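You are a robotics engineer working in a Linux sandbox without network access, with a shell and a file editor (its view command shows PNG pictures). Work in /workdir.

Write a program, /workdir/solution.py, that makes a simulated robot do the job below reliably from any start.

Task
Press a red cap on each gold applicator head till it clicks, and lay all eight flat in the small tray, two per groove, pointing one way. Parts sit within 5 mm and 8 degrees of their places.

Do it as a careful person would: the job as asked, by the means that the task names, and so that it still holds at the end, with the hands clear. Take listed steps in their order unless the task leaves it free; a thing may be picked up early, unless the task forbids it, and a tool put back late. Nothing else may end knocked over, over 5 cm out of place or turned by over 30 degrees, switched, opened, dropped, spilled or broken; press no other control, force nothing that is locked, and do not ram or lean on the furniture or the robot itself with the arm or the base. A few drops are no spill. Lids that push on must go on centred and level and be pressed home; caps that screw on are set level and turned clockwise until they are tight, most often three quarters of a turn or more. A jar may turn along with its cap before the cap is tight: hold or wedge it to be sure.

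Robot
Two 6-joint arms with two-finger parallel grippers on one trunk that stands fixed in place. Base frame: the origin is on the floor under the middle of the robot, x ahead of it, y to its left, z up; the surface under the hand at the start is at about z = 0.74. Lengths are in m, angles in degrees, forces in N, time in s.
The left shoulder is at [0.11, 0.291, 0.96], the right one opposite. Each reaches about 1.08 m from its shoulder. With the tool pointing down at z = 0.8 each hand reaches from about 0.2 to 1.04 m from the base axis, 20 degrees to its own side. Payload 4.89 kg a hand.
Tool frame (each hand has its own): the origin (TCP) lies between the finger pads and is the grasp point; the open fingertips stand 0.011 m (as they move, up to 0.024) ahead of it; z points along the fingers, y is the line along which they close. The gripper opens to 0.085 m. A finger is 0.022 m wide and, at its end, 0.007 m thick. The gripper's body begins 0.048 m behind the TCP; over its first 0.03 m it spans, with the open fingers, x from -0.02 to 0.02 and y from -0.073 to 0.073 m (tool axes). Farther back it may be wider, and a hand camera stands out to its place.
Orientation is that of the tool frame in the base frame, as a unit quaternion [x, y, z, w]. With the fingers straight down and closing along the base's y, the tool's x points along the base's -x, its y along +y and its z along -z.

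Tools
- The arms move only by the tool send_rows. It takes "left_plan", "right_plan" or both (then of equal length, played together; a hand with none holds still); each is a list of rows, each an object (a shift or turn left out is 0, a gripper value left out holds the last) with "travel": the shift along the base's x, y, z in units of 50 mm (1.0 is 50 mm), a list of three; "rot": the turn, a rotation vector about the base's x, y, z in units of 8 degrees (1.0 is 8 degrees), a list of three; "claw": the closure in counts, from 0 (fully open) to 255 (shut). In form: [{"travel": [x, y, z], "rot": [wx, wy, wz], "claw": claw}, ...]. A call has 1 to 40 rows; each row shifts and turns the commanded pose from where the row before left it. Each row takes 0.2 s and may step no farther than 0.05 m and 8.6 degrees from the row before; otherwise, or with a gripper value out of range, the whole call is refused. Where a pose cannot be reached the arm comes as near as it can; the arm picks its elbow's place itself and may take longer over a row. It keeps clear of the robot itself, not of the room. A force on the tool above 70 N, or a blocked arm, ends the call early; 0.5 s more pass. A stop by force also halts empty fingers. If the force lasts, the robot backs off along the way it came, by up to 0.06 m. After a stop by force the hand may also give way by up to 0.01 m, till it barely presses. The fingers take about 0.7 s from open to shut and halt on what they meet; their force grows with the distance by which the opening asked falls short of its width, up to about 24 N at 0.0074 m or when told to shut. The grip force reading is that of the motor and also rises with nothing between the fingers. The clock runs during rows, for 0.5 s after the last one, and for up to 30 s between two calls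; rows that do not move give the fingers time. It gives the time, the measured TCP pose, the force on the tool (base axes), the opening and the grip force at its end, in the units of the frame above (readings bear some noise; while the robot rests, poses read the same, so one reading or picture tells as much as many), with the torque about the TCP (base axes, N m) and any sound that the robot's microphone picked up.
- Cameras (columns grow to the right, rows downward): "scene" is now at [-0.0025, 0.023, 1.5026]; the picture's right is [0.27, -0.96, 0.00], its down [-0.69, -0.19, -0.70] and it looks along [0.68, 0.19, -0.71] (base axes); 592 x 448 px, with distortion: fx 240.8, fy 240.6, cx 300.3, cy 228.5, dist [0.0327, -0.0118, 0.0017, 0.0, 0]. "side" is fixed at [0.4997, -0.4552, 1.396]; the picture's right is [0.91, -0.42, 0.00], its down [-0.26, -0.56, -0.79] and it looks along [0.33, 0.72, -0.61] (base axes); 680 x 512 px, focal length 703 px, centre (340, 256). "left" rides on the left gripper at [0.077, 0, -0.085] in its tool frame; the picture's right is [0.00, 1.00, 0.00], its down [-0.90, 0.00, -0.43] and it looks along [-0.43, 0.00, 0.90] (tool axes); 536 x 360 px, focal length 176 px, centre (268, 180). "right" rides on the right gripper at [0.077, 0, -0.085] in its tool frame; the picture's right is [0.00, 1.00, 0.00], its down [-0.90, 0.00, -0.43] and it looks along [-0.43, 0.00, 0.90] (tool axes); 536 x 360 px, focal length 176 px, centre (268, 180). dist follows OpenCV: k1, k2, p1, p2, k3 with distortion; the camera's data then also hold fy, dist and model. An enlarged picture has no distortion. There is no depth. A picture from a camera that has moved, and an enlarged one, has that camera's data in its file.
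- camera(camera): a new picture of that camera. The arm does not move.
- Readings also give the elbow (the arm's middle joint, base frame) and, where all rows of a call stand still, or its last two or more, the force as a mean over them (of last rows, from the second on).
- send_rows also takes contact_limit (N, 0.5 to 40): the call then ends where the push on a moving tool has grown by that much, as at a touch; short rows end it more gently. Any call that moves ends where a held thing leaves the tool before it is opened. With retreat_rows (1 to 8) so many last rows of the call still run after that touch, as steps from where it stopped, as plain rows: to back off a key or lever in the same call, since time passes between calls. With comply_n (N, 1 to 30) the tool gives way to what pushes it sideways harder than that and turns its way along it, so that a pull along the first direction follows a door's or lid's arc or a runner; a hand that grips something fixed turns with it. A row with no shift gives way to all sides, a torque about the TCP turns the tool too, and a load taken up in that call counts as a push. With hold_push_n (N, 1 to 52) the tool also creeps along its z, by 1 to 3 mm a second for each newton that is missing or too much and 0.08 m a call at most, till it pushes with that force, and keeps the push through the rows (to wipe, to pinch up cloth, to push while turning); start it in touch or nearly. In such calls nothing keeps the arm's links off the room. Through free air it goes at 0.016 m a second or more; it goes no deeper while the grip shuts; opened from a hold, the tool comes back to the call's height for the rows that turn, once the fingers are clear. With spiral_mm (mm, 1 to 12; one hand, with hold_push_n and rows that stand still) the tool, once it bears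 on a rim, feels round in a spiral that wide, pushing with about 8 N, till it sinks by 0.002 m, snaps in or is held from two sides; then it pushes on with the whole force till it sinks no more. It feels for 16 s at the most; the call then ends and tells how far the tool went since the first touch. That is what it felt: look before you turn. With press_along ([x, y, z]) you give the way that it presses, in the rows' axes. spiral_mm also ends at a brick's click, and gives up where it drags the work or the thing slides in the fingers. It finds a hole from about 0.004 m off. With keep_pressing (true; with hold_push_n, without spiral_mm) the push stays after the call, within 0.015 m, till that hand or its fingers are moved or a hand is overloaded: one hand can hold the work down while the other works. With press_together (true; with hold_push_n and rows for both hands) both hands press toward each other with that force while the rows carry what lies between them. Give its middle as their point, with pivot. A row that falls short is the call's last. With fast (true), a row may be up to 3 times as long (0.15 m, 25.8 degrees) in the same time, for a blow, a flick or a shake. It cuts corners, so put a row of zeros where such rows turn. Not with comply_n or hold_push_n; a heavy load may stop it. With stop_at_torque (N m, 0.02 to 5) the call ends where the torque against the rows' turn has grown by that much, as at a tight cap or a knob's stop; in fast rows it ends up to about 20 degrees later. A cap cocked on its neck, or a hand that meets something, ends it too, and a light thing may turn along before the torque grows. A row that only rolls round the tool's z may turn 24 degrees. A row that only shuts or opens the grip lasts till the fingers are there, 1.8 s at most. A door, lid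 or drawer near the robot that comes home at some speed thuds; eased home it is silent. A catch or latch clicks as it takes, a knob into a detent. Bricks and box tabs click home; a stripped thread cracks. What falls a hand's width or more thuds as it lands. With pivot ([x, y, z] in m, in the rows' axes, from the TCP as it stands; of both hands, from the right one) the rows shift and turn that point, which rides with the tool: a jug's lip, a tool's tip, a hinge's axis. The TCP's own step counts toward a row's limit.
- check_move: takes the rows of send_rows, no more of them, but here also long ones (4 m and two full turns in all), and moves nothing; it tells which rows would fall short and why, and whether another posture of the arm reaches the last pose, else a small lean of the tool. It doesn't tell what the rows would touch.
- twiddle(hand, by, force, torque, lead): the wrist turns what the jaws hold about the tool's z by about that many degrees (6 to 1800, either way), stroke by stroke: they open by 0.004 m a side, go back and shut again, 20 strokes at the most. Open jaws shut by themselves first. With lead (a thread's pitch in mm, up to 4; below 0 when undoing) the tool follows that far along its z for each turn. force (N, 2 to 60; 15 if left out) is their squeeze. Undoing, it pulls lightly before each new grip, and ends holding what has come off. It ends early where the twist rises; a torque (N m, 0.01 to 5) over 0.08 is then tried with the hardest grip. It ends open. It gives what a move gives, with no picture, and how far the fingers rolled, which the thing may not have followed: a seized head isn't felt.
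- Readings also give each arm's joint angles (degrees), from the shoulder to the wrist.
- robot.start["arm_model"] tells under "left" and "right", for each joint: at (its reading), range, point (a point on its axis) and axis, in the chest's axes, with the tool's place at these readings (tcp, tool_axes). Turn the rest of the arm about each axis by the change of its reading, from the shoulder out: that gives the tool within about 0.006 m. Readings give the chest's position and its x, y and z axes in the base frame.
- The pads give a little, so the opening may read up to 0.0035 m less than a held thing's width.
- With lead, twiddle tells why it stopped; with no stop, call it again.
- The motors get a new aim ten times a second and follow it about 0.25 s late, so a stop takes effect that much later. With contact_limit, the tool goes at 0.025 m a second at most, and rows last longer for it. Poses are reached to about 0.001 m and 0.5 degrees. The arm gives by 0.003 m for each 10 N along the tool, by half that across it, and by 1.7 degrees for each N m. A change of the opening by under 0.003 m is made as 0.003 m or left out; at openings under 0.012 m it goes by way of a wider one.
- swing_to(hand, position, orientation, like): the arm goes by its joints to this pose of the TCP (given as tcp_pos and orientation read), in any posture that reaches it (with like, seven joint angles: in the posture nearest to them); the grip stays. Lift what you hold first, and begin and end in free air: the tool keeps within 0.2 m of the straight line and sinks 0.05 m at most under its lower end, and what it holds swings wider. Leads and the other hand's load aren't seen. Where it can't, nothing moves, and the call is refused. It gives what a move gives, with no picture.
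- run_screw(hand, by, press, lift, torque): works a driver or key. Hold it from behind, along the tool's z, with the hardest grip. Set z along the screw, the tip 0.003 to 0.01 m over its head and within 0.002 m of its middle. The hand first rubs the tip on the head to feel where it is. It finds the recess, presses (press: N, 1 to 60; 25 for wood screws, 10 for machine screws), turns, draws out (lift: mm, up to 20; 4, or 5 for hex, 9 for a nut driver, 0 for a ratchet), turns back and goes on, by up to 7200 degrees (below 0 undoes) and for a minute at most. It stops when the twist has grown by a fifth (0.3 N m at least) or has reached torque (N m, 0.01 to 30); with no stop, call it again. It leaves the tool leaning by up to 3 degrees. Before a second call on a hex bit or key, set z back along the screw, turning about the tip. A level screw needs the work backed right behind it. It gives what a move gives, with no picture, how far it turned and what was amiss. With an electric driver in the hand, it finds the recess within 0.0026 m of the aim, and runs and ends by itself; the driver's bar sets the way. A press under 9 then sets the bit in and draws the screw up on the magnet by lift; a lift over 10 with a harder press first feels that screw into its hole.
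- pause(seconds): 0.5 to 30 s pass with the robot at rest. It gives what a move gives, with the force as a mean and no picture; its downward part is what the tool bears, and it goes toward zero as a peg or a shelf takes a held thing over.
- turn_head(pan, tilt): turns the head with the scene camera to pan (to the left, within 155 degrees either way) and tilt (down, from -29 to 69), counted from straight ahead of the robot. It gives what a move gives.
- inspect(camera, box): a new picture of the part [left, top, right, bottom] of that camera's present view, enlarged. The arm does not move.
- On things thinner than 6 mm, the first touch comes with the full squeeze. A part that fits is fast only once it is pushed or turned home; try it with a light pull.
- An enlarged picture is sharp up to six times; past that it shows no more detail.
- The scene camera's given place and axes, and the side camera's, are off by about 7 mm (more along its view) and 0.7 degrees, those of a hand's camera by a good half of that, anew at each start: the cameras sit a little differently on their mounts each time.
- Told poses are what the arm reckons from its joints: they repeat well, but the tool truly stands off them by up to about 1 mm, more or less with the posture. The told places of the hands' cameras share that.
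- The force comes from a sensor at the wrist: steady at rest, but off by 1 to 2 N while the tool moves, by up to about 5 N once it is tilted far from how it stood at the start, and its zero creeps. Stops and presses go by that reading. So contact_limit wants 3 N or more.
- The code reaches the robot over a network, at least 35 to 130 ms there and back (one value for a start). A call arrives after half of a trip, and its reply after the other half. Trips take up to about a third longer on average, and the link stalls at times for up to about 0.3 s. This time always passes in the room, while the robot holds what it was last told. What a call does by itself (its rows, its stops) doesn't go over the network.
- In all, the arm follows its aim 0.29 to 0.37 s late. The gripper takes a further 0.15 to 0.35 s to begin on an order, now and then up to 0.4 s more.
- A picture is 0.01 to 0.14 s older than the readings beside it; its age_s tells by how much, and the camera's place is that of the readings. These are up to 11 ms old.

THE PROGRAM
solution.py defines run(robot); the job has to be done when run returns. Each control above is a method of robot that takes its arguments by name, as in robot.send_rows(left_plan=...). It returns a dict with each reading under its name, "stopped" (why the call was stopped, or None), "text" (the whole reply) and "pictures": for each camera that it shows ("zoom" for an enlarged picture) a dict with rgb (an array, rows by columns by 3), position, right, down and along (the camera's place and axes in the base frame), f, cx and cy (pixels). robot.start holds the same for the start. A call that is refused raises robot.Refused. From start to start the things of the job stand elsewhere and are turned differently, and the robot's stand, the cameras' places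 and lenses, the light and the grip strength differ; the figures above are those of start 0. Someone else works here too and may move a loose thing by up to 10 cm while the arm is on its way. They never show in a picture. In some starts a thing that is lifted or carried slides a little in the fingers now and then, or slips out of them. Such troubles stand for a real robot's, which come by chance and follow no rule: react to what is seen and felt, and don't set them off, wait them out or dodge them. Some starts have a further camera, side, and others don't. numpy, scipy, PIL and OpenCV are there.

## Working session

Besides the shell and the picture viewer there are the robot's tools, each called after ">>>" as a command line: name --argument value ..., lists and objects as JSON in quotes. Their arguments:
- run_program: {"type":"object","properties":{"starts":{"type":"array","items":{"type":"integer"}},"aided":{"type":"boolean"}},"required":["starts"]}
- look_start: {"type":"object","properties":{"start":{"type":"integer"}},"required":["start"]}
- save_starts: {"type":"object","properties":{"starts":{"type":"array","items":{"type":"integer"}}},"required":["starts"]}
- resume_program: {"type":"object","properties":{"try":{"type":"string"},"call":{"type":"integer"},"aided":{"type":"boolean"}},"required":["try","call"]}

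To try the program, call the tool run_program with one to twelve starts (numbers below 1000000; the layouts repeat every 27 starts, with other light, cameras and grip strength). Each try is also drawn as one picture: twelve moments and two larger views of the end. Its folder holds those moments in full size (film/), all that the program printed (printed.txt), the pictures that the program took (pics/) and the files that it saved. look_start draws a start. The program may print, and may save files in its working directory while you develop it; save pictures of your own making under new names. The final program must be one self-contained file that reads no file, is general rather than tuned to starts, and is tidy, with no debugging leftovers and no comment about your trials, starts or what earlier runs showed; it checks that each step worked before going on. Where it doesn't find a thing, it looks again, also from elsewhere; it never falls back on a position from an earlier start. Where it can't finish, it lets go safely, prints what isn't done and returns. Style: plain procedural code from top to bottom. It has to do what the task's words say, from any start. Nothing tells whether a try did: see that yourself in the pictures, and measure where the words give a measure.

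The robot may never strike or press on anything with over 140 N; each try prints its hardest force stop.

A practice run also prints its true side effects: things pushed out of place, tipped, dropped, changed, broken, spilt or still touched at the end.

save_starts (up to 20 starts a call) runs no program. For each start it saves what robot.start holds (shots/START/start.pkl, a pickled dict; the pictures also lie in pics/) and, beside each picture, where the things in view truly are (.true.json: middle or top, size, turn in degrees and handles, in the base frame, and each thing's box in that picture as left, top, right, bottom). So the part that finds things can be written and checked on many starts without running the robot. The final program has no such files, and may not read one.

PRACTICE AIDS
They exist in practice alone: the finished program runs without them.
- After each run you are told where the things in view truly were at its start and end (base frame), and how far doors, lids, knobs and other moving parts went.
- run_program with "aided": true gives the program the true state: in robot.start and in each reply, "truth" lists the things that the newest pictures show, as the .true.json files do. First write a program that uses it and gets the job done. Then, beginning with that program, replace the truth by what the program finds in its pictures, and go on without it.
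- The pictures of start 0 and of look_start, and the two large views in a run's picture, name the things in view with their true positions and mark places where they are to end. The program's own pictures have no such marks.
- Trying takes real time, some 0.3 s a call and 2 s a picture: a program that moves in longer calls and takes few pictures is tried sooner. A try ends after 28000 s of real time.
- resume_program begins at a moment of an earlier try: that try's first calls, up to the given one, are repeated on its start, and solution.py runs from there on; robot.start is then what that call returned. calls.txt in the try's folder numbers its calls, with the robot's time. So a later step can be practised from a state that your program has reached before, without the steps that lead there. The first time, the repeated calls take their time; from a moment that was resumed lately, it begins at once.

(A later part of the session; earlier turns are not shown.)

```bash
cd /workdir; sed -n 1,420p dev/main.py
```

```text
"""Press a red cap on each of eight gold heads and lay them in the grooved tray.

The left arm does the work, guided by its hand camera. For each part it lifts a cap
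out of its groove onto the table, slides a head into it, squeezes the two end to end
till they click, and lays them in an emptied groove. Every step is checked; after a
hitch the table is surveyed anew and the work goes on from what is seen.

Lengths are in m and angles in degrees; outline errors are in mm. Poses are 4x4
matrices. A part's frame sits in its middle, with x toward the tip or closed end,
y across its width and z through its thickness.
"""
import itertools
from types import SimpleNamespace

import cv2
import numpy as np
from scipy import ndimage
from scipy.optimize import least_squares, linear_sum_assignment
from scipy.spatial.transform import Rotation

COUNT = 8
LENGTH = {'head': 0.044, 'cap': 0.042, 'pair': 0.050}
WIDTH, THICKNESS = 0.031, 0.018
TRAY_HALF, TRAY_HEIGHT, GROOVE_FLOOR = np.array([0.1135, 0.0705]), 0.014, 0.003
GROOVES, SLOT = np.array([-0.081, -0.027, 0.027, 0.081]), 0.0263
OPEN = 0.0853
CELL = 0.004
GRID = np.stack(np.meshgrid(np.arange(0.1, 1.4, CELL), np.arange(-0.6, 1.1, CELL), indexing='ij'), -1)
ON_PLANE, SLIDING, TIPPING, ANY_WAY = [0, 1, 5], [0, 1], [0, 1, 2, 4], [0, 1, 2, 3, 4, 5]
GOOD_FIT, POOR_FIT = 0.6, 1.1
MAX_STEPS, MAX_HITCHES = 160, 40


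# ---------------------------------------------------------------- geometry

def frame(rotation=np.eye(3), position=(0, 0, 0)):
    pose = np.eye(4)
    pose[:3, :3], pose[:3, 3] = rotation, position
    return pose


def shift(x=0.0, y=0.0, z=0.0):
    return frame(position=(x, y, z))


def spin(vector):
    return frame(cv2.Rodrigues(np.radians(np.asarray(vector, float)))[0])


def turn(x=0.0, y=0.0, z=0.0):
    return spin((x, y, z))


def turn_between(first, second):
    return Rotation.from_matrix(second[:3, :3] @ first[:3, :3].T).as_rotvec(degrees=True)


def apply(pose, points):
    return np.asarray(points) @ pose[:3, :3].T + pose[:3, 3]


def inv(pose):
    return frame(pose[:3, :3].T, -pose[:3, 3] @ pose[:3, :3])


def norm(vector):
    return np.linalg.norm(vector, axis=-1)


def wrap(angle, period=360):
    return (angle + period / 2) % period - period / 2


def yaw_of(pose):
    return np.degrees(np.arctan2(pose[1, 0], pose[0, 0]))


def lean_of(tool):
    """The turn that takes a tool pointing straight down to this tool's slant."""
    axis = np.array([tool[1, 2], -tool[0, 2], 0])
    return axis / max(norm(axis), 1e-9) * np.degrees(np.arccos(np.clip(-tool[2, 2], -1, 1)))


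def pointing_down(position, yaw, pitch=0.0):
    return shift(*position) @ turn(z=yaw) @ turn(y=180 + pitch)


def corners(*ranges):
    return np.array(list(itertools.product(*ranges)), float)


def cells(points):
    index = np.round((np.asarray(points)[..., :2] - GRID[0, 0]) / CELL).astype(int)
    return tuple(np.moveaxis(np.clip(index, 0, np.array(GRID.shape[:2]) - 1), -1, 0))


# ---------------------------------------------------------------- shapes

def ovals(sections, power):
    """Points round oval sections, each given as (place, width, thickness) in mm."""
    angle = np.radians(np.arange(0, 360, 15))
    y, z = (np.sign(c) * np.abs(c) ** (2 / power) / 2 for c in (np.cos(angle), np.sin(angle)))
    return np.concatenate([np.c_[np.full(len(y), x), w * y, t * z] for x, w, t in sections]) / 1000


def tray_rim(inset, height):
    angle = np.radians([0, 30, 60, 90])
    arc = TRAY_HALF - 0.007 + (0.007 - inset) * np.c_[np.cos(angle), np.sin(angle)]
    return np.concatenate([np.c_[arc * signs, np.full(4, height)] for signs in corners((-1, 1), (-1, 1))])


CAP = ovals([(-x, 30, 17) for x in (0, 14, 28, 42)], 2.6)
COLLAR = ovals([(0, 31, 18), (7.7, 31, 18)], 2.2)
NECK = ovals([(7.7, 27.3, 15.6), (13, 27.3, 15.6), (16, 25.5, 13.9)], 2.2)
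TIP = ovals([(16, 19.6, 11.5), (23, 20.7, 12.1), (29.3, 20, 11.7), (34.5, 18, 10.5), (38.7, 14.8, 8.7),
             (41.5, 11, 6.5), (43.2, 6.9, 4), (44, 0, 0)], 2)
TRAY = np.r_[tray_rim(0, 0), tray_rim(0.0008, 0.0124)]


def new_part(kind, pose, out=0.0):
    """A head, a cap, the tray, or a pair whose head stands `out` short of home."""
    return SimpleNamespace(kind=kind, pose=pose, out=out, error=np.inf, mouth_known=False, clicked=False)


def length(part):
    return LENGTH[part.kind] + part.out


def pieces(part):
    """The part's convex pieces in the base frame, by colour."""
    if part.kind == 'tray':
        return {'white': [apply(part.pose, TRAY)]}
    base, end = (part.pose @ shift(sign * length(part) / 2) for sign in (-1, 1))
    found = {}
    if part.kind != 'head':
        found['red'] = [apply(end, CAP)]
    if part.kind != 'cap':
        found['gold'] = [apply(base, COLLAR), apply(base, NECK)]
    if part.kind == 'head':
        found['white'] = [apply(base, TIP)]
    return found


def points_of(part):
    return np.concatenate([piece for group in pieces(part).values() for piece in group])


def lying(kind):
    """How a part lies on a level surface; a bare head rests on its collar and tip."""
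    return shift(z=0.0068) @ turn(y=8.7) if kind == 'head' else shift(z=THICKNESS / 2)


def fingertip(gap):
    """How far the fingertips stand ahead of the TCP at this opening."""
    return np.sqrt(0.05715 ** 2 - (gap / 2 - 0.0055) ** 2) - 0.033


def tip_corners(gap, widest=None):
    half = (widest or gap) / 2 + 0.007
    return corners((-0.011, 0.011), (-half, -gap / 2, gap / 2, half), [fingertip(gap)])


def hand_boxes(gap):
    """Fingertips, fingers, links, body and camera as boxes in the tool frame."""
    half, tip = gap / 2, fingertip(gap)
    return np.array([[(-0.011, -half - 0.007, tip - 0.006), (0.011, half + 0.007, tip)],
                     [(-0.011, -half - 0.013, tip - 0.038), (0.011, half + 0.013, tip - 0.006)],
                     [(-0.020, -half - 0.032, -0.060), (0.020, half + 0.032, tip - 0.038)],
                     [(-0.045, -0.073, -0.200), (0.045, 0.073, -0.060)],
                     [(0.045, -0.030, -0.125), (0.105, 0.030, -0.065)]])


HAND = np.concatenate([corners(*box.T) for box in hand_boxes(0.06)])


# ---------------------------------------------------------------- where things lie

def over_tray(job, points, margin=0.0):
    return (np.abs(apply(inv(job.tray.pose), points)[..., :2]) < TRAY_HALF + margin).all(-1)


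def groove_of(job, part):
    return int(np.argmin(np.abs(GROOVES - (inv(job.tray.pose) @ part.pose)[0, 3])))


def in_groove(job, groove):
    return [part for part in job.parts if over_tray(job, part.pose[:3, 3]) and groove_of(job, part) == groove]


def slot_pose(job, groove, along):
    """A finished part in a groove, its gold end toward the tray's left."""
    return job.tray.pose @ shift(GROOVES[groove], along, GROOVE_FLOOR) @ turn(z=-90) @ lying('pair')


def state_of(job, part):
    """'table' or 'groove' where it lies flat there, 'placed' when done, else 'astray'."""
    local = inv(job.tray.pose) @ part.pose @ inv(lying(part.kind))
    x, y, z = local[:3, 3]
    if local[2, 2] < np.cos(np.radians(7)):
        return 'astray'
    if not over_tray(job, part.pose[:3, 3]):
        return 'table' if abs(z) < 0.003 else 'astray'
    if (np.abs(GROOVES - x).min() > 0.0045 or abs(y) > 0.037 or abs(z - GROOVE_FLOOR) > 0.003
            or abs(wrap(yaw_of(local) + 90, 180)) > 7 or part.kind == 'head'):
        return 'astray'
    if part.kind == 'cap' or part.out > 0.004 or abs(wrap(yaw_of(local) + 90)) > 7:
        return 'groove'
    # The first part in a groove also has to leave room for the second.
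    tolerance = 0.005 if len(in_groove(job, groove_of(job, part))) > 1 else 0.0035
    return 'placed' if abs(abs(y) - SLOT) < tolerance else 'groove'


def free_space(job, skipped):
    """For each cell of the table, the distance to the nearest thing or edge."""
    free = job.bare.astype(np.uint8)
    for part in job.parts + [job.tray]:
        if not any(part is other for other in skipped):
            cv2.fillConvexPoly(free, cv2.convexHull(np.c_[cells(points_of(part))[::-1]].astype(np.int32)), 0)
    return cv2.distanceTransform(free, cv2.DIST_L2, 5) * CELL


def lane_width(space, places, yaw):
    """The free half-width along the lane that capping a head there takes up."""
    along = np.outer([-0.06, -0.03, 0, 0.025], turn(z=yaw)[:2, 0])
    return space[cells(np.asarray(places)[..., None, :2] + along)].min(-1)


def obstacles(job, part):
    """Points on the low things round a part."""
    found = [points_of(other) for other in job.parts if other is not part] + [job.clutter]
    if not over_tray(job, part.pose[:3, 3], 0.005):
        top = corners(*(np.linspace(-half, half, 40) for half in TRAY_HALF), [TRAY_HEIGHT])
        found.append(apply(job.tray.pose, top))
    found = np.concatenate(found)
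    return found[norm(found[:, :2] - part.pose[:2, 3]) < 0.12]


def clearance(tool, gap, points):
    """How far the hand stays from these points; below zero where it would hit one."""
    boxes = hand_boxes(gap)
    local = apply(inv(tool), points)[:, None]
    beyond = np.maximum(boxes[:, 0] - local, local - boxes[:, 1])
    return (norm(np.maximum(beyond, 0)) + np.minimum(beyond.max(-1), 0)).min(initial=1.0)


def arm_posture(job, tool):
    """The forearm's end and the roll of the last joint for a pose of the tool."""
    wrist = tool[:3, 3] - 0.242 * tool[:3, 2]
    offset = wrist[:2] - job.shoulder[:2]
    heading = np.arctan2(offset[1], offset[0]) + np.arcsin(min(1.0, 0.134 / norm(offset)))
    side = np.array([-np.sin(heading), np.cos(heading), 0])
    link = np.cross(tool[:3, 2], side)
    link /= norm(link)
    return wrist - 0.1 * link + 0.127 * side, np.degrees(np.arctan2(-link @ tool[:3, 1], -link @ tool[:3, 0]))


def room(job, tool):
    """What is left to the arm's limits, the wall and tall things; below zero it won't do."""
    forearm, roll = arm_posture(job, tool)
    reach = norm(forearm - job.shoulder)
    hand = apply(tool, HAND)
    height = hand[:, 2] - job.table
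    normal, wall = job.wall
    tall = np.where(height < 0.31, 0.2 * height + job.to_tall[cells(hand)], 1.0)
    return min(0.814 - reach, reach - 0.17, (169 - abs(roll)) * 0.003, wall - forearm[:2] @ normal - 0.072,
               wall - (hand[:, :2] @ normal).max() - 0.015, tall.min() - 0.012, height[-8:].min() - 0.03)


# ---------------------------------------------------------------- moving

def tool_pose(job):
    return frame(Rotation.from_quat(job.reading['left_orientation']).as_matrix(), job.reading['left_tcp_pos'])


def finger_gap(job):
    return job.reading['left_finger_gap']


def claw_for(gap):
    return float(np.clip((OPEN - gap) / 0.000333, 0, 255))


def rows_between(start, goal, step):
    offset, angle = goal[:3, 3] - start[:3, 3], turn_between(start, goal)
    count = max(1, int(np.ceil(max(norm(offset) / step, norm(angle) / 8.3))))
    return [{'travel': (offset / count / 0.05).tolist(), 'rot': (angle / count / 8).tolist()} for _ in range(count)]


def send(job, rows, **options):
    """Play rows; True if they ended at a touch that contact_limit asked to stop for."""
    for first in range(0, len(rows), 40):
        job.reading = job.robot.send_rows(left_plan=rows[first:first + 40], **options)
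        stopped = job.reading['stopped']
        if job.held and finger_gap(job) < job.held.asked + 0.001:
            job.held = None
            raise RuntimeError('the part slipped out of the fingers')
        if stopped and (not options or 'left the tool' in stopped or 'blocked' in stopped):
            raise RuntimeError(stopped)
        if stopped:
            return True
    return False


def set_gap(job, gap):
    send(job, [{'claw': claw_for(gap)}])


def raised(job, tool, gap, straight_up=False):
    """The pose drawn back till fingers and load clear everything low on the table."""
    top = max([job.table + 0.028] + [points_of(part)[:, 2].max() for part in job.parts]) + 0.007
    lowest = apply(tool, tip_corners(gap))[:, 2].min()
    if job.held:
        lowest = min(lowest, points_of(carried(job, tool))[:, 2].min())
    way = np.array([0, 0, 1.0]) if straight_up else -tool[:3, 2]
    return shift(*way * max(0.0, top - lowest) / way[2]) @ tool


def sweep(job, start, goal):
    """Poses from start to goal, turning the way round that the last joint allows."""
    leans = lean_of(start), lean_of(goal)
    level = [inv(spin(lean)) @ pose for lean, pose in zip(leans, (start, goal))]
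    roll = arm_posture(job, goal)[1] - arm_posture(job, start)[1]
    yaw = roll + wrap(yaw_of(level[1]) - yaw_of(level[0]) - roll)
    offset = goal[:3, 3] - start[:3, 3]
    count = max(1, int(np.ceil(max(norm(offset) / 0.04, np.hypot(yaw, norm(leans[1] - leans[0])) / 8))))
    return [frame((spin(leans[0] + part * (leans[1] - leans[0])) @ turn(z=part * yaw) @ level[0])[:3, :3],
                  start[:3, 3] + part * offset) for part in np.arange(1, count + 1) / count]


def travel(job, goal, gap=None):
    """Rise clear, then go to a pose by a way that keeps off the wall and tall things."""
    here = tool_pose(job)
    clear = raised(job, here, finger_gap(job), straight_up=job.held is not None)
    rows = rows_between(here, clear, 0.01) if clear[2, 3] > here[2, 3] + 0.001 else []
    paths = [sweep(job, clear, goal)]
    if min(room(job, pose) for pose in paths[0]) < min(0.0, room(job, clear), room(job, goal)):
        hub = np.r_[(job.tray.pose[:2, 3] * 4 + job.shoulder[:2]) / 5, max(clear[2, 3], goal[2, 3]) + 0.02]
        stops = [clear, frame(clear[:3, :3], hub), frame(goal[:3, :3], hub), goal]
        paths.append([pose for pair in zip(stops, stops[1:]) for pose in sweep(job, *pair)])
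    path = [clear] + max(paths, key=lambda poses: min(room(job, pose) for pose in poses))
    onward = [row for pair in zip(path, path[1:]) for row in rows_between(*pair, 0.045)] + [{}]
    if gap is not None:
        onward[0]['claw'] = claw_for(gap)
    send(job, rows + onward)
    if norm(tool_pose(job)[:3, 3] - goal[:3, 3]) > 0.004:
        send(job, rows_between(tool_pose(job), goal, 0.02) + [{}])
    if norm(tool_pose(job)[:3, 3] - goal[:3, 3]) > 0.008:
        raise RuntimeError('the arm did not get to its pose')


def descend(job, goal, slow=0.005):
    """Line up, then go down gently till there or a touch; returns how much is missing."""
    here = tool_pose(job)
    way = np.array([0, 0, 1.0]) if job.held else -goal[:3, 2]
    above = shift(*way * max(slow, (here[2, 3] - goal[2, 3]) / way[2])) @ goal
    near = shift(*way * slow) @ goal
    rows = rows_between(here, above, 0.005) + rows_between(above, near, 0.004) + rows_between(near, goal, 0.0012)
    touched = send(job, rows + [{}], contact_limit=4)
    missing = tool_pose(job)[2, 3] - goal[2, 3]
    if touched or missing > 0.0015:
        send(job, [{'travel': [0, 0, 0.0006 / 0.05]}, {}])
    return missing


def within_room(job, pose):
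    """The pose, drawn toward the space before the shoulder as far as it has to be."""
    home = np.r_[job.shoulder[:2] + (0.45, -0.2), pose[2, 3]]
    options = [shift(*(home - pose[:3, 3]) * part) @ pose for part in np.arange(0, 1, 0.04)]
    return next((option for option in options if room(job, option) > 0.008), None)


# ---------------------------------------------------------------- seeing

def chroma(rgb):
    logs = np.log(cv2.GaussianBlur(rgb.astype(np.float32), (0, 0), 0.7) + 4)
    return logs[..., 0] - logs[..., 1], logs[..., 2] - logs[..., 1], logs[..., 1]


def camera_of(picture, mount):
    """A picture's camera, corrected by the mount's error (mm and degrees, camera axes)."""
    told = frame(np.c_[picture['right'], picture['down'], picture['along']], picture['position'])
    return SimpleNamespace(pose=told @ shift(*mount[:3] / 1000) @ spin(mount[3:]), f=picture['f'],
                           centre=np.array([picture['cx'], picture['cy']]) - 0.5)


def project(camera, points):
    local = (points - camera.pose[:3, 3]) @ camera.pose[:3, :3]
    return camera.centre + camera.f * local[..., :2] / np.maximum(local[..., 2:], 0.005)


def on_level(camera, pixels, height):
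    rays = np.insert((pixels - camera.centre) / camera.f, 2, 1, axis=-1) @ camera.pose[:3, :3].T
    return camera.pose[:3, 3] + rays * (height - camera.pose[2, 3]) / np.minimum(rays[..., 2:], -0.05)


def pixel_size(camera, point):
    return (point - camera.pose[:3, 3]) @ camera.pose[:3, 2] / camera.f


def sample(image, pixels):
    flat = cv2.remap(image.astype(np.float32), pixels.reshape(len(pixels), -1, 2).astype(np.float32), None,
                     cv2.INTER_LINEAR)
    return flat.reshape(pixels.shape[:-1] + image.shape[2:])


def grown(mask, radius):
    return cv2.distanceTransform((~mask).astype(np.uint8), cv2.DIST_L2, 3) <= radius


def silhouette(view, points):
    mask = np.zeros(view.rgb.shape[:2], np.uint8)
    pixels = np.clip(np.round(project(view.camera, points)), -5000, 5000).astype(np.int32)
    return cv2.fillConvexPoly(mask, cv2.convexHull(pixels), 1) > 0


def look(job, points=None, border=0.0):
    """A picture enlarged round some points, with its pixels sorted by colour."""
    tool, gap = tool_pose(job), finger_gap(job)
    size = np.array(job.lens_size)
    low, high = np.zeros(2), size
```

```bash
cd /workdir; sed -n 420,830p dev/main.py
```

```text
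    low, high = np.zeros(2), size
    if points is not None:
        camera = SimpleNamespace(**dict(vars(job.lens), pose=tool @ job.lens.pose))
        pixels = np.clip(project(camera, points), 0, size)
        needed = np.ptp(pixels, axis=0) + 2 * border / pixel_size(camera, points.mean(0))
        extent = size * np.clip((needed / size).max(), 1 / 6, 1)
        low = np.clip((pixels.min(0) + pixels.max(0) - extent) / 2, 0, size - extent)
        high = low + extent
    picture = job.robot.inspect(camera='left', box=[int(v) for v in np.r_[low, high]])['pictures']['zoom']
    view = SimpleNamespace(picture=picture, rgb=picture['rgb'], camera=camera_of(picture, job.mount))

    view.hidden = silhouette(view, apply(tool, corners((-0.04, 0.035), (-0.05, 0.05), (-0.06, -0.048))))
    half, tip = gap / 2, fingertip(gap)
    for side in (-1, 1):
        finger = corners((-0.012, 0.012), (side * (half - 0.001), side * (half + 0.014)), (tip - 0.04, tip + 0.001))
        link = corners((-0.019, 0.019), (side * half, side * (half + 0.03)), (-0.06, tip - 0.036))
        view.hidden |= silhouette(view, apply(tool, finger)) | silhouette(view, apply(tool, link))
    view.hidden[:2] = view.hidden[-2:] = view.hidden[:, :2] = view.hidden[:, -2:] = True

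    u, v, light = chroma(view.rgb)
    if job.cast is None:
        blue = (v - u > 0.22) & (v > 0.04)
        if blue.sum() < 2000:
            raise RuntimeError('the table is not in sight')
        job.cast = np.median(u[blue]) + 0.215, np.median(v[blue]) - 0.135
    u, v, shown = u - job.cast[0], v - job.cast[1], ~view.hidden
    view.table = (v - u > 0.18) & (v > 0.03) & shown
    level = np.median(light[view.table]) if view.table.sum() > 500 else np.percentile(light, 80) - 0.4
    r, g, b = np.moveaxis(view.rgb / np.exp((job.cast[0], 0, job.cast[1])), -1, 0)
    view.signals = {'red': r - g, 'gold': g - b, 'white': r - 0.5 * b}
    gold = (v < -0.2) & (u > -0.12) & (u < 0.15 - v)
    red = (u > 0.17) & (v > -0.2) & (ndimage.uniform_filter(r - g, 3) > 0.13 * np.exp(level)) & ~gold
    white = (v - u <= 0.18) & (v >= -0.2) & (u < 0.17) & (light > level - 0.7)
    view.masks = {colour: ndimage.binary_opening(mask & shown, np.ones((3, 3)))
                  for colour, mask in (('gold', gold), ('red', red), ('white', white))}
    return view


def outline(view, colour, mask, beyond):
    """Points on a mask's edge where `beyond` lies outside it, to a part of a pixel."""
    found = [np.zeros((0, 2))]
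    contours = cv2.findContours(mask.astype(np.uint8), cv2.RETR_EXTERNAL, cv2.CHAIN_APPROX_NONE)[0]
    stride = max(1, sum(map(len, contours)) // 120)
    for contour in (c[:, 0].astype(float) for c in contours if len(c) >= 12):
        along = np.roll(contour, -3, 0) - np.roll(contour, 3, 0)
        normal = np.c_[-along[:, 1], along[:, 0]] / np.maximum(norm(along), 1e-6)[:, None]
        contour, normal = contour[::stride], normal[::stride]
        profile = sample(view.signals[colour], contour[:, None] + np.linspace(-3, 3, 13)[:, None] * normal[:, None])
        profile -= profile[:, -1:]
        inside = np.clip(profile / np.maximum(profile[:, :3].max(1, keepdims=True), 1), 0, 1)
        edge = contour + (np.maximum.accumulate(inside[:, ::-1], 1).sum(1, keepdims=True) / 2 - 3.25) * normal
        found.append(edge[sample(beyond, contour + 3 * normal) > 0.5])
    found = np.concatenate(found)
    if len(found) > 3:
        found = found[outside_hull(found, found) > -1 - 0.02 * np.sqrt(mask.sum())]
    return found


def outside_hull(pixels, hull_of):
    hull = hull_of[cv2.convexHull(hull_of.astype(np.float32), returnPoints=False)[:, 0]]
    edges = np.roll(hull, -1, 0) - hull
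    normals = np.c_[edges[:, 1], -edges[:, 0]] / np.maximum(norm(edges), 1e-9)[:, None]
    return (pixels @ normals.T - (hull @ normals.T).max(0)).max(1)


def trace(view, masks):
    """The free edges of a part's patches of colour, or None where too little shows."""
    covered = view.hidden | view.masks['red'] | view.masks['gold'] | masks.get('white', False)
    edges = {colour: outline(view, colour, mask, view.table if colour == 'white' else ~covered)
             for colour, mask in masks.items()}
    if any(len(points) < 6 for colour, points in edges.items() if colour != 'white'):
        return None
    edges = {colour: points for colour, points in edges.items() if len(points)}
    middle = np.argwhere(np.any([masks[colour] for colour in edges], axis=0)).mean(0)[::-1]
    return SimpleNamespace(camera=view.camera, edges=edges, middle=middle)


def patch_at(mask, region, reach):
    """The patch that overlaps a region most, with its splinters, cut off beyond reach."""
    labels, count = ndimage.label(mask)
    near = grown(region, reach)
    overlap, inside, total = (np.bincount(labels[m], minlength=count + 1) for m in (region, near, mask))
    chosen = (inside > 0.9 * total) & (overlap > 0.5 * total)
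    score = overlap + 0.1 * inside
    score[0] = 0
    chosen[score.argmax()], chosen[0] = True, False
    return chosen[labels] & near


def off_tray(job, view):
    return ~grown(silhouette(view, points_of(job.tray)), 0.003 / pixel_size(view.camera, job.tray.pose[:3, 3]))


def sight_of(job, view, part, slack):
    """The edges that belong to a part which lies within slack of its pose."""
    reach = slack / pixel_size(view.camera, part.pose[:3, 3])
    if part.kind == 'tray':
        patch = patch_at(view.masks['white'], silhouette(view, points_of(part)), reach)
        edges = outline(view, 'white', patch, view.table)
        return SimpleNamespace(camera=view.camera, edges={'white': edges}) if len(edges) >= 25 else None
    masks = dict(view.masks, white=view.masks['white'] & off_tray(job, view))
    return trace(view, {colour: patch_at(masks[colour], silhouette(view, np.concatenate(group)), reach)
                        for colour, group in pieces(part).items()})


def misfits(sights, part):
    """How far each seen edge point lies outside the part's outline, in mm."""
    shapes, found = pieces(part), []
    for sight in sights:
        eye = sight.camera.pose[:3, 3]
        for colour, points in sight.edges.items():
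            off = np.min([outside_hull(points, project(sight.camera, piece)) for piece in shapes[colour]], axis=0)
            if colour == 'red':
                # The end of a cap that faces the camera may look dark or grey instead of red.
                ends = shapes['red'][0][:24], shapes['red'][0][-24:]
                end = min(ends, key=lambda ring: norm(ring.mean(0) - eye))
                off = np.maximum(off, np.minimum(-outside_hull(points, project(sight.camera, end)), 0))
            found.append(off * 1000 * pixel_size(sight.camera, part.pose[:3, 3]))
    return np.concatenate(found)


def error_of(sights, part):
    return np.minimum(np.abs(misfits(sights, part)), 2.5).mean()


def solve(residuals, count):
    """Robust least squares from zero, for unknowns in mm and degrees."""
    return least_squares(lambda x: residuals(x - 1), np.ones(count), loss='soft_l1', f_scale=0.3,
                         diff_step=1e-2, xtol=1e-3, ftol=1e-4, max_nfev=40).x - 1


def nudged(part, change, axes=np.eye(3)):
    """A copy of the part, shifted, turned and drawn out by seven numbers."""
    pose = frame(spin(axes @ change[3:6])[:3, :3] @ part.pose[:3, :3], part.pose[:3, 3] + axes @ change[:3] / 1000)
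    return new_part(part.kind, pose, part.out + change[6] / 1000)


def fit(sights, part, freedoms, axes=np.eye(3)):
    """The part moved, in the given freedoms alone, onto its seen edges."""
    spread = np.eye(7)[freedoms + [6] * (part.kind == 'pair' and not part.clicked)]
    change = solve(lambda x: np.r_[misfits(sights, nudged(part, x @ spread, axes)), 0.03 * x], len(spread))
    result = nudged(part, change @ spread, axes)
    result.out = max(result.out, 0.0)
    result.error = error_of(sights, result)
    return result


def refit(job, view, part, slack):
    """Follow a part on its surface from a rough pose; None where it doesn't show."""
    for reach in (slack, 0.003):
        sight = sight_of(job, view, part, reach)
        if sight is None:
            return None
        part = fit([sight], part, ON_PLANE)
    return part


def doubt(job, part):
    """The outline error, raised for poses in which a part is seldom found."""
    return part.error + 0.4 * (state_of(job, part) == 'astray')


def recognise(job, sights, kind):
    """The likeliest pose of a part among the ways it can lie or stand; with two views, or lean."""
    first = sights[0]
    place = on_level(first.camera, first.middle, job.table + 0.012)
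    levels = [0.0] * (not over_tray(job, place, -0.01)) + [GROOVE_FLOOR, TRAY_HEIGHT] * int(over_tray(job, place, 0.01))
    ends = (-90, 90) if kind == 'pair' else (-90,)
    postures = [lying(kind)] + [shift(z=LENGTH[kind] / 2) @ turn(y=end) for end in ends]
    fits = []
    for level, posture in itertools.product(levels, postures):
        guesses = []
        for yaw in range(0, 180 if kind == 'cap' else 360, 20):
            guess = new_part(kind, shift(z=job.table + level) @ turn(z=yaw) @ posture)
            shown = np.concatenate([piece for colour in first.edges for piece in pieces(guess)[colour]])
            middle = (shown.min(0) + shown.max(0)) / 2
            guess.pose = shift(*on_level(first.camera, first.middle, middle[2]) - middle) @ guess.pose
            guesses.append((np.abs(misfits(sights, guess)).mean(), yaw, guess))
        fits += [fit(sights, guess, ON_PLANE) for _, _, guess in sorted(guesses)[:2]]
    if len(sights) > 1:
        leaning = [fit(sights, part, ANY_WAY) for part in sorted(fits, key=lambda part: part.error)[:8]]
        fits += [part for part in leaning if state_of(job, part) == 'astray']
    return min(fits, key=lambda part: doubt(job, part))


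def find_tray(job, view):
    """The white slab of the tray's size in a picture, or None."""
    found = []
    whole = ndimage.binary_fill_holes(view.masks['white'])
    for contour in cv2.findContours(whole.astype(np.uint8), cv2.RETR_EXTERNAL, cv2.CHAIN_APPROX_NONE)[0]:
        rim = on_level(view.camera, contour[:, 0].astype(float), job.table + 0.012)[:, :2]
        centre, size, yaw = cv2.minAreaRect(rim.astype(np.float32))
        if np.abs(np.sort(size)[::-1] / TRAY_HALF / 2 - 1).max() < 0.35:
            before = yaw_of(job.tray.pose) if job.tray else 0.0
            yaw = before + wrap(yaw + 90 * (size[0] < size[1]) - before, 180)
            found.append(refit(job, view, new_part('tray', shift(*centre, job.table) @ turn(z=yaw)), 0.04))
    return min((tray for tray in found if tray and tray.error < 2), key=lambda tray: tray.error, default=None)


def patches(job, view, colour):
    """The patches of one colour and a part's size on the table or tray that are no known part."""
    labels, count = ndimage.label(view.masks[colour])
    ground, found = view.table | ~off_tray(job, view), []
    for label in range(1, count + 1):
        mask = labels == label
        pixels = np.argwhere(mask)[:, ::-1].astype(float)
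        size = pixel_size(view.camera, on_level(view.camera, pixels.mean(0), job.table + 0.012))
        area = len(pixels) * size ** 2 * 1e6
        if not (60 < area < 1100 if colour == 'gold' else 220 < area < 4200):
            continue
        around = grown(mask, 0.014 / size) & ~(view.hidden | view.masks['red'] | view.masks['gold'])
        if ground[around].sum() < 0.4 * around.sum() or np.ptp(pixels, axis=0).max() * size > 0.06 + area * 2e-5:
            continue
        longest = (pixels - pixels.mean(0)) @ np.linalg.eigh(np.cov(pixels.T))[1][:, 1]
        for share in np.array_split(pixels[np.argsort(longest)].astype(int), max(1, int(area / 1300 + 0.35))):
            mask = np.zeros_like(mask)
            mask[share[:, 1], share[:, 0]] = True
            found.append(SimpleNamespace(mask=mask, size=size, whole=not (grown(mask, 0.01 / size) & view.hidden).any(),
                                         place=on_level(view.camera, share.mean(0), job.table + 0.012)))
    return [patch for patch in found if unknown(job, patch)]


def unknown(job, patch):
    return all(norm(points_of(part)[:, :2] - patch.place[:2]).min() > 0.009 for part in job.parts)


def find_parts(job, view):
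    """Add the heads, caps and pairs that a picture shows whole to those known."""
    def identify(kind, **found):
        masks = {colour: patch.mask for colour, patch in found.items()}
        if kind == 'head':
            masks['white'] = patch_at(view.masks['white'] & beside, grown(masks['gold'], 4), 0.03 / found['gold'].size)
        sight = trace(view, masks)
        return recognise(job, [sight], kind) if sight else new_part(kind, np.eye(4))

    beside = off_tray(job, view)
    golds, reds = (patches(job, view, colour) for colour in ('gold', 'red'))
    apart = np.array([[norm(gold.place - red.place) for red in reds] for gold in golds]).reshape(len(golds), len(reds))
    mates = {g: r for g, r in zip(*linear_sum_assignment(np.where(apart < 0.05, apart, 1.0))) if apart[g, r] < 0.05}
    groups = [(gold, reds[mates[g]] if g in mates else None) for g, gold in enumerate(golds)]
    for gold, red in groups + [(None, red) for r, red in enumerate(reds) if r not in mates.values()]:
        if not all(patch.whole for patch in (gold, red) if patch):
            continue
        parts = ([identify('head', gold=gold)] if gold else []) + ([identify('cap', red=red)] if red else [])
        if gold and red:
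            pair = identify('pair', gold=gold, red=red)
            if pair.out < 0.024 and pair.error < np.mean([part.error for part in parts]) + 0.25:
                parts = [pair]
        job.parts += [part for part in parts if part.error < 1.6]


def map_table(job, views):
    """Chart the bare table, low and tall things on it, and the wall along its left edge."""
    level = np.dstack([GRID, np.full(GRID.shape[:2], job.table)])
    bare = np.zeros(GRID.shape[:2], bool)
    for view in views:
        mask = view.table.copy()
        for part in job.parts + [job.tray]:
            mask |= grown(silhouette(view, points_of(part)), 0.007 / pixel_size(view.camera, part.pose[:3, 3]))
        bare |= sample(mask & ~view.hidden, project(view.camera, level)) > 0.5
    labels = ndimage.label(ndimage.binary_opening(ndimage.binary_closing(bare, np.ones((3, 3))), np.ones((3, 3))))[0]
    bare = labels == np.bincount(labels[labels > 0]).argmax()
    top = ndimage.binary_fill_holes(bare)
    behind_front = np.maximum.accumulate(top, axis=0)
    tall = np.maximum.accumulate(ndimage.binary_opening(behind_front & ~top, np.ones((9, 9))), axis=0)
    job.to_tall = (ndimage.distance_transform_edt(~tall) - ndimage.distance_transform_edt(tall)) * CELL
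    job.bare = bare & ndimage.binary_erosion(top, iterations=8)
    low = GRID[top & ~bare]
    job.clutter = np.c_[low, np.full(len(low), job.table + 0.028)]
    hull = cv2.convexHull(GRID[top].astype(np.float32))[:, 0]
    edges = np.roll(hull, -1, 0) - hull
    left = np.argmax(-edges[:, 0] - 2 * np.abs(edges[:, 1]))
    normal = np.array([edges[left, 1], -edges[left, 0]]) / norm(edges[left])
    job.wall = normal, normal @ hull[left]


def seek_tray(job):
    """Look for the tray from high up, from one place after another."""
    ahead = job.shoulder[:2] + (0.44, -0.2)
    for offset, pitch in (((0, 0), 0), ((0.1, 0), -20), ((0, -0.25), -10), ((-0.12, 0), 10)):
        goal = pointing_down((*ahead + offset, job.table + 0.4), 0, pitch)
        here = tool_pose(job)
        path = [here, shift(z=max(0.0, job.table + 0.32 - here[2, 3])) @ here]
        path += sweep(job, path[-1], goal)
        rows = [row for pair in zip(path, path[1:]) for row in rows_between(*pair, 0.045)]
        send(job, rows + [{'claw': 0}, {}])
        view = look(job)
        tray = find_tray(job, view)
        if tray:
            job.tray = tray
            return view
    raise RuntimeError('the tray was not found')


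def overlook(job, x, y, pitch):
    """A view from high up of the stretch of table at this offset from the tray."""
    middle = job.tray.pose[:3, 3] + (x, y, 0)
    goal = within_room(job, pointing_down(middle + (0, 0, 0.33), 90, pitch))
    if goal is not None:
        travel(job, goal, OPEN)
    return look(job, middle + corners((-0.3, 0.3), (-0.2, 0.2), [0]))


def survey(job, wide=False):
    """Find the tray and all parts anew, and chart the table."""
    view = overlook(job, 0, 0, 0)
    tray = find_tray(job, view)
    if tray is None:
        seek_tray(job)
    if tray is None or norm(tray.pose[:3, 3] - job.tray.pose[:3, 3]) > 0.04:
        job.tray = tray or job.tray
        view = overlook(job, 0, 0, 0)
    close = look(job, points_of(tray or job.tray), 0.04)
    job.tray = find_tray(job, close) or tray or job.tray
    job.parts, views = [], []
    find_parts(job, close)
    others = [(0, 0.25, -15), (0, -0.25, 0)] + [(-0.15, -0.45, 0), (0.15, 0.15, 0), (0.15, -0.15, 0)] * wide
    for place in [None] + others:
        views.append(overlook(job, *place) if place else view)
        for patch in patches(job, views[-1], 'gold') + patches(job, views[-1], 'red'):
            if patch.whole and unknown(job, patch):
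                find_parts(job, look(job, patch.place[None], 0.07))
    for part in job.parts:
        if part.kind == 'cap' and part.pose[2, 2] > 0.9 and part.pose[:3, 0] @ job.tray.pose[:3, 1] > 0:
            part.pose = part.pose @ turn(z=180)
    map_table(job, views)


def feel_table(job):
    """Touch a bare spot with shut fingers to learn the table's height."""
    space = np.minimum(free_space(job, []), 0.06) - 0.05 * norm(GRID - job.tray.pose[:2, 3])
    for cell in np.argsort(-space, axis=None)[:4000:10]:
        touch = pointing_down((*GRID.reshape(-1, 2)[cell], job.table + fingertip(0)), 0)
        if room(job, touch) > 0.02:
            travel(job, shift(z=0.04) @ touch, 0.0)
            missing = descend(job, shift(z=-0.008) @ touch, slow=0.014)
            if not 0.002 < missing < 0.013:
                break
            job.table += missing - 0.008
            job.tray.pose[2, 3] = job.table
            return
    raise RuntimeError('the table was not felt where it should be')


def calibrate(job):
    """Find how the camera truly sits on the hand from several views of the tray."""
    def residuals(x):
        tray = nudged(job.tray, x[6:] @ np.eye(7)[ON_PLANE])
        for view, sight in seen:
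            sight.camera = camera_of(view.picture, x[:6])
        return np.r_[misfits([sight for _, sight in seen], tray), x[3:6]]

    seen = []
    for yaw, pitch, height in ((0, 0, 0.09), (0, 20, 0.14), (-90, -15, 0.10), (-140, 0, 0.08), (-70, 10, 0.20),
                               (90, 20, 0.09), (135, 0, 0.08), (90, -12, 0.16)):
        goal = within_room(job, pointing_down(job.tray.pose[:3, 3] + (0, 0, height), yaw, pitch))
        if goal is not None:
            travel(job, goal, OPEN)
            view = look(job, points_of(job.tray), 0.02)
            seen.append((view, sight_of(job, view, job.tray, 0.03)))
    seen = [(view, sight) for view, sight in seen if sight]
    if len(seen) < 6:
        raise RuntimeError('the tray did not show in enough views')
    best = np.zeros(9)
    for _ in range(2):
        best = best + solve(lambda x: residuals(best + x), 9)
    residuals(best)
    tray = nudged(job.tray, best[6:] @ np.eye(7)[ON_PLANE])
    if np.mean([error_of([sight], tray) for _, sight in seen]) > GOOD_FIT:
        raise RuntimeError('the views of the tray disagree')
    job.mount, job.tray = best[:6], tray


def follow_tray(job):
    """Measure the tray again from close by; what lies in it moves along."""
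    tray = refit(job, look(job, points_of(job.tray), 0.015), job.tray, 0.015)
    if tray is None or tray.error > POOR_FIT or norm(points_of(tray) - points_of(job.tray)).max() > 0.012:
        raise RuntimeError('the tray is not where it was')
    for part in job.parts:
        if over_tray(job, part.pose[:3, 3]):
            part.pose = tray.pose @ inv(job.tray.pose) @ part.pose
    job.tray = tray


def find_mouth(view, cap):
    """Turn a cap's frame round if need be: its mouth shows dark and uneven, its closed end smooth."""
    eye = apply(inv(cap.pose), view.camera.pose[:3, 3])
    if (abs(eye[0]) - LENGTH['cap'] / 2) / norm(eye) < 0.2 or not view.table.any():
        return
    face = apply(cap.pose, ovals([(np.sign(eye[0]) * 21, width, width / 2) for width in (12, 16, 20, 23)], 2.4))
    blue = cv2.GaussianBlur(view.rgb[..., 2], (0, 0), 1)
    dark, bright = np.percentile(sample(blue, project(view.camera, face)), (18, 85))
    if (dark ** 2 < 0.19 * bright * np.median(blue[view.table])) != (eye[0] < 0):
        cap.pose = cap.pose @ turn(z=180)
    cap.mouth_known = True


def examine(job, part):
    """Measure a part from close by, from two sides unless it plainly lies flat."""
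    view = look(job, points_of(part), 0.018)
    found = refit(job, view, part, 0.012)
    if found is None:
        raise RuntimeError('a %s is not where it was' % part.kind)
    sights = [sight_of(job, view, found, 0.015)]
    if sights[0] and found.error > GOOD_FIT:
        found = min(found, recognise(job, sights, part.kind), key=lambda option: doubt(job, option))
    if sights[0] and not job.held and (found.error > GOOD_FIT or state_of(job, found) == 'astray'):
        about = shift(*found.pose[:3, 3])
        options = [about @ turn(z=angle) @ inv(about) @ shift(z=0.015) @ tool_pose(job) for angle in (90, -90, 50, -50)]
        aside = next((option for option in options if room(job, option) > 0), None)
        if aside is not None:
```

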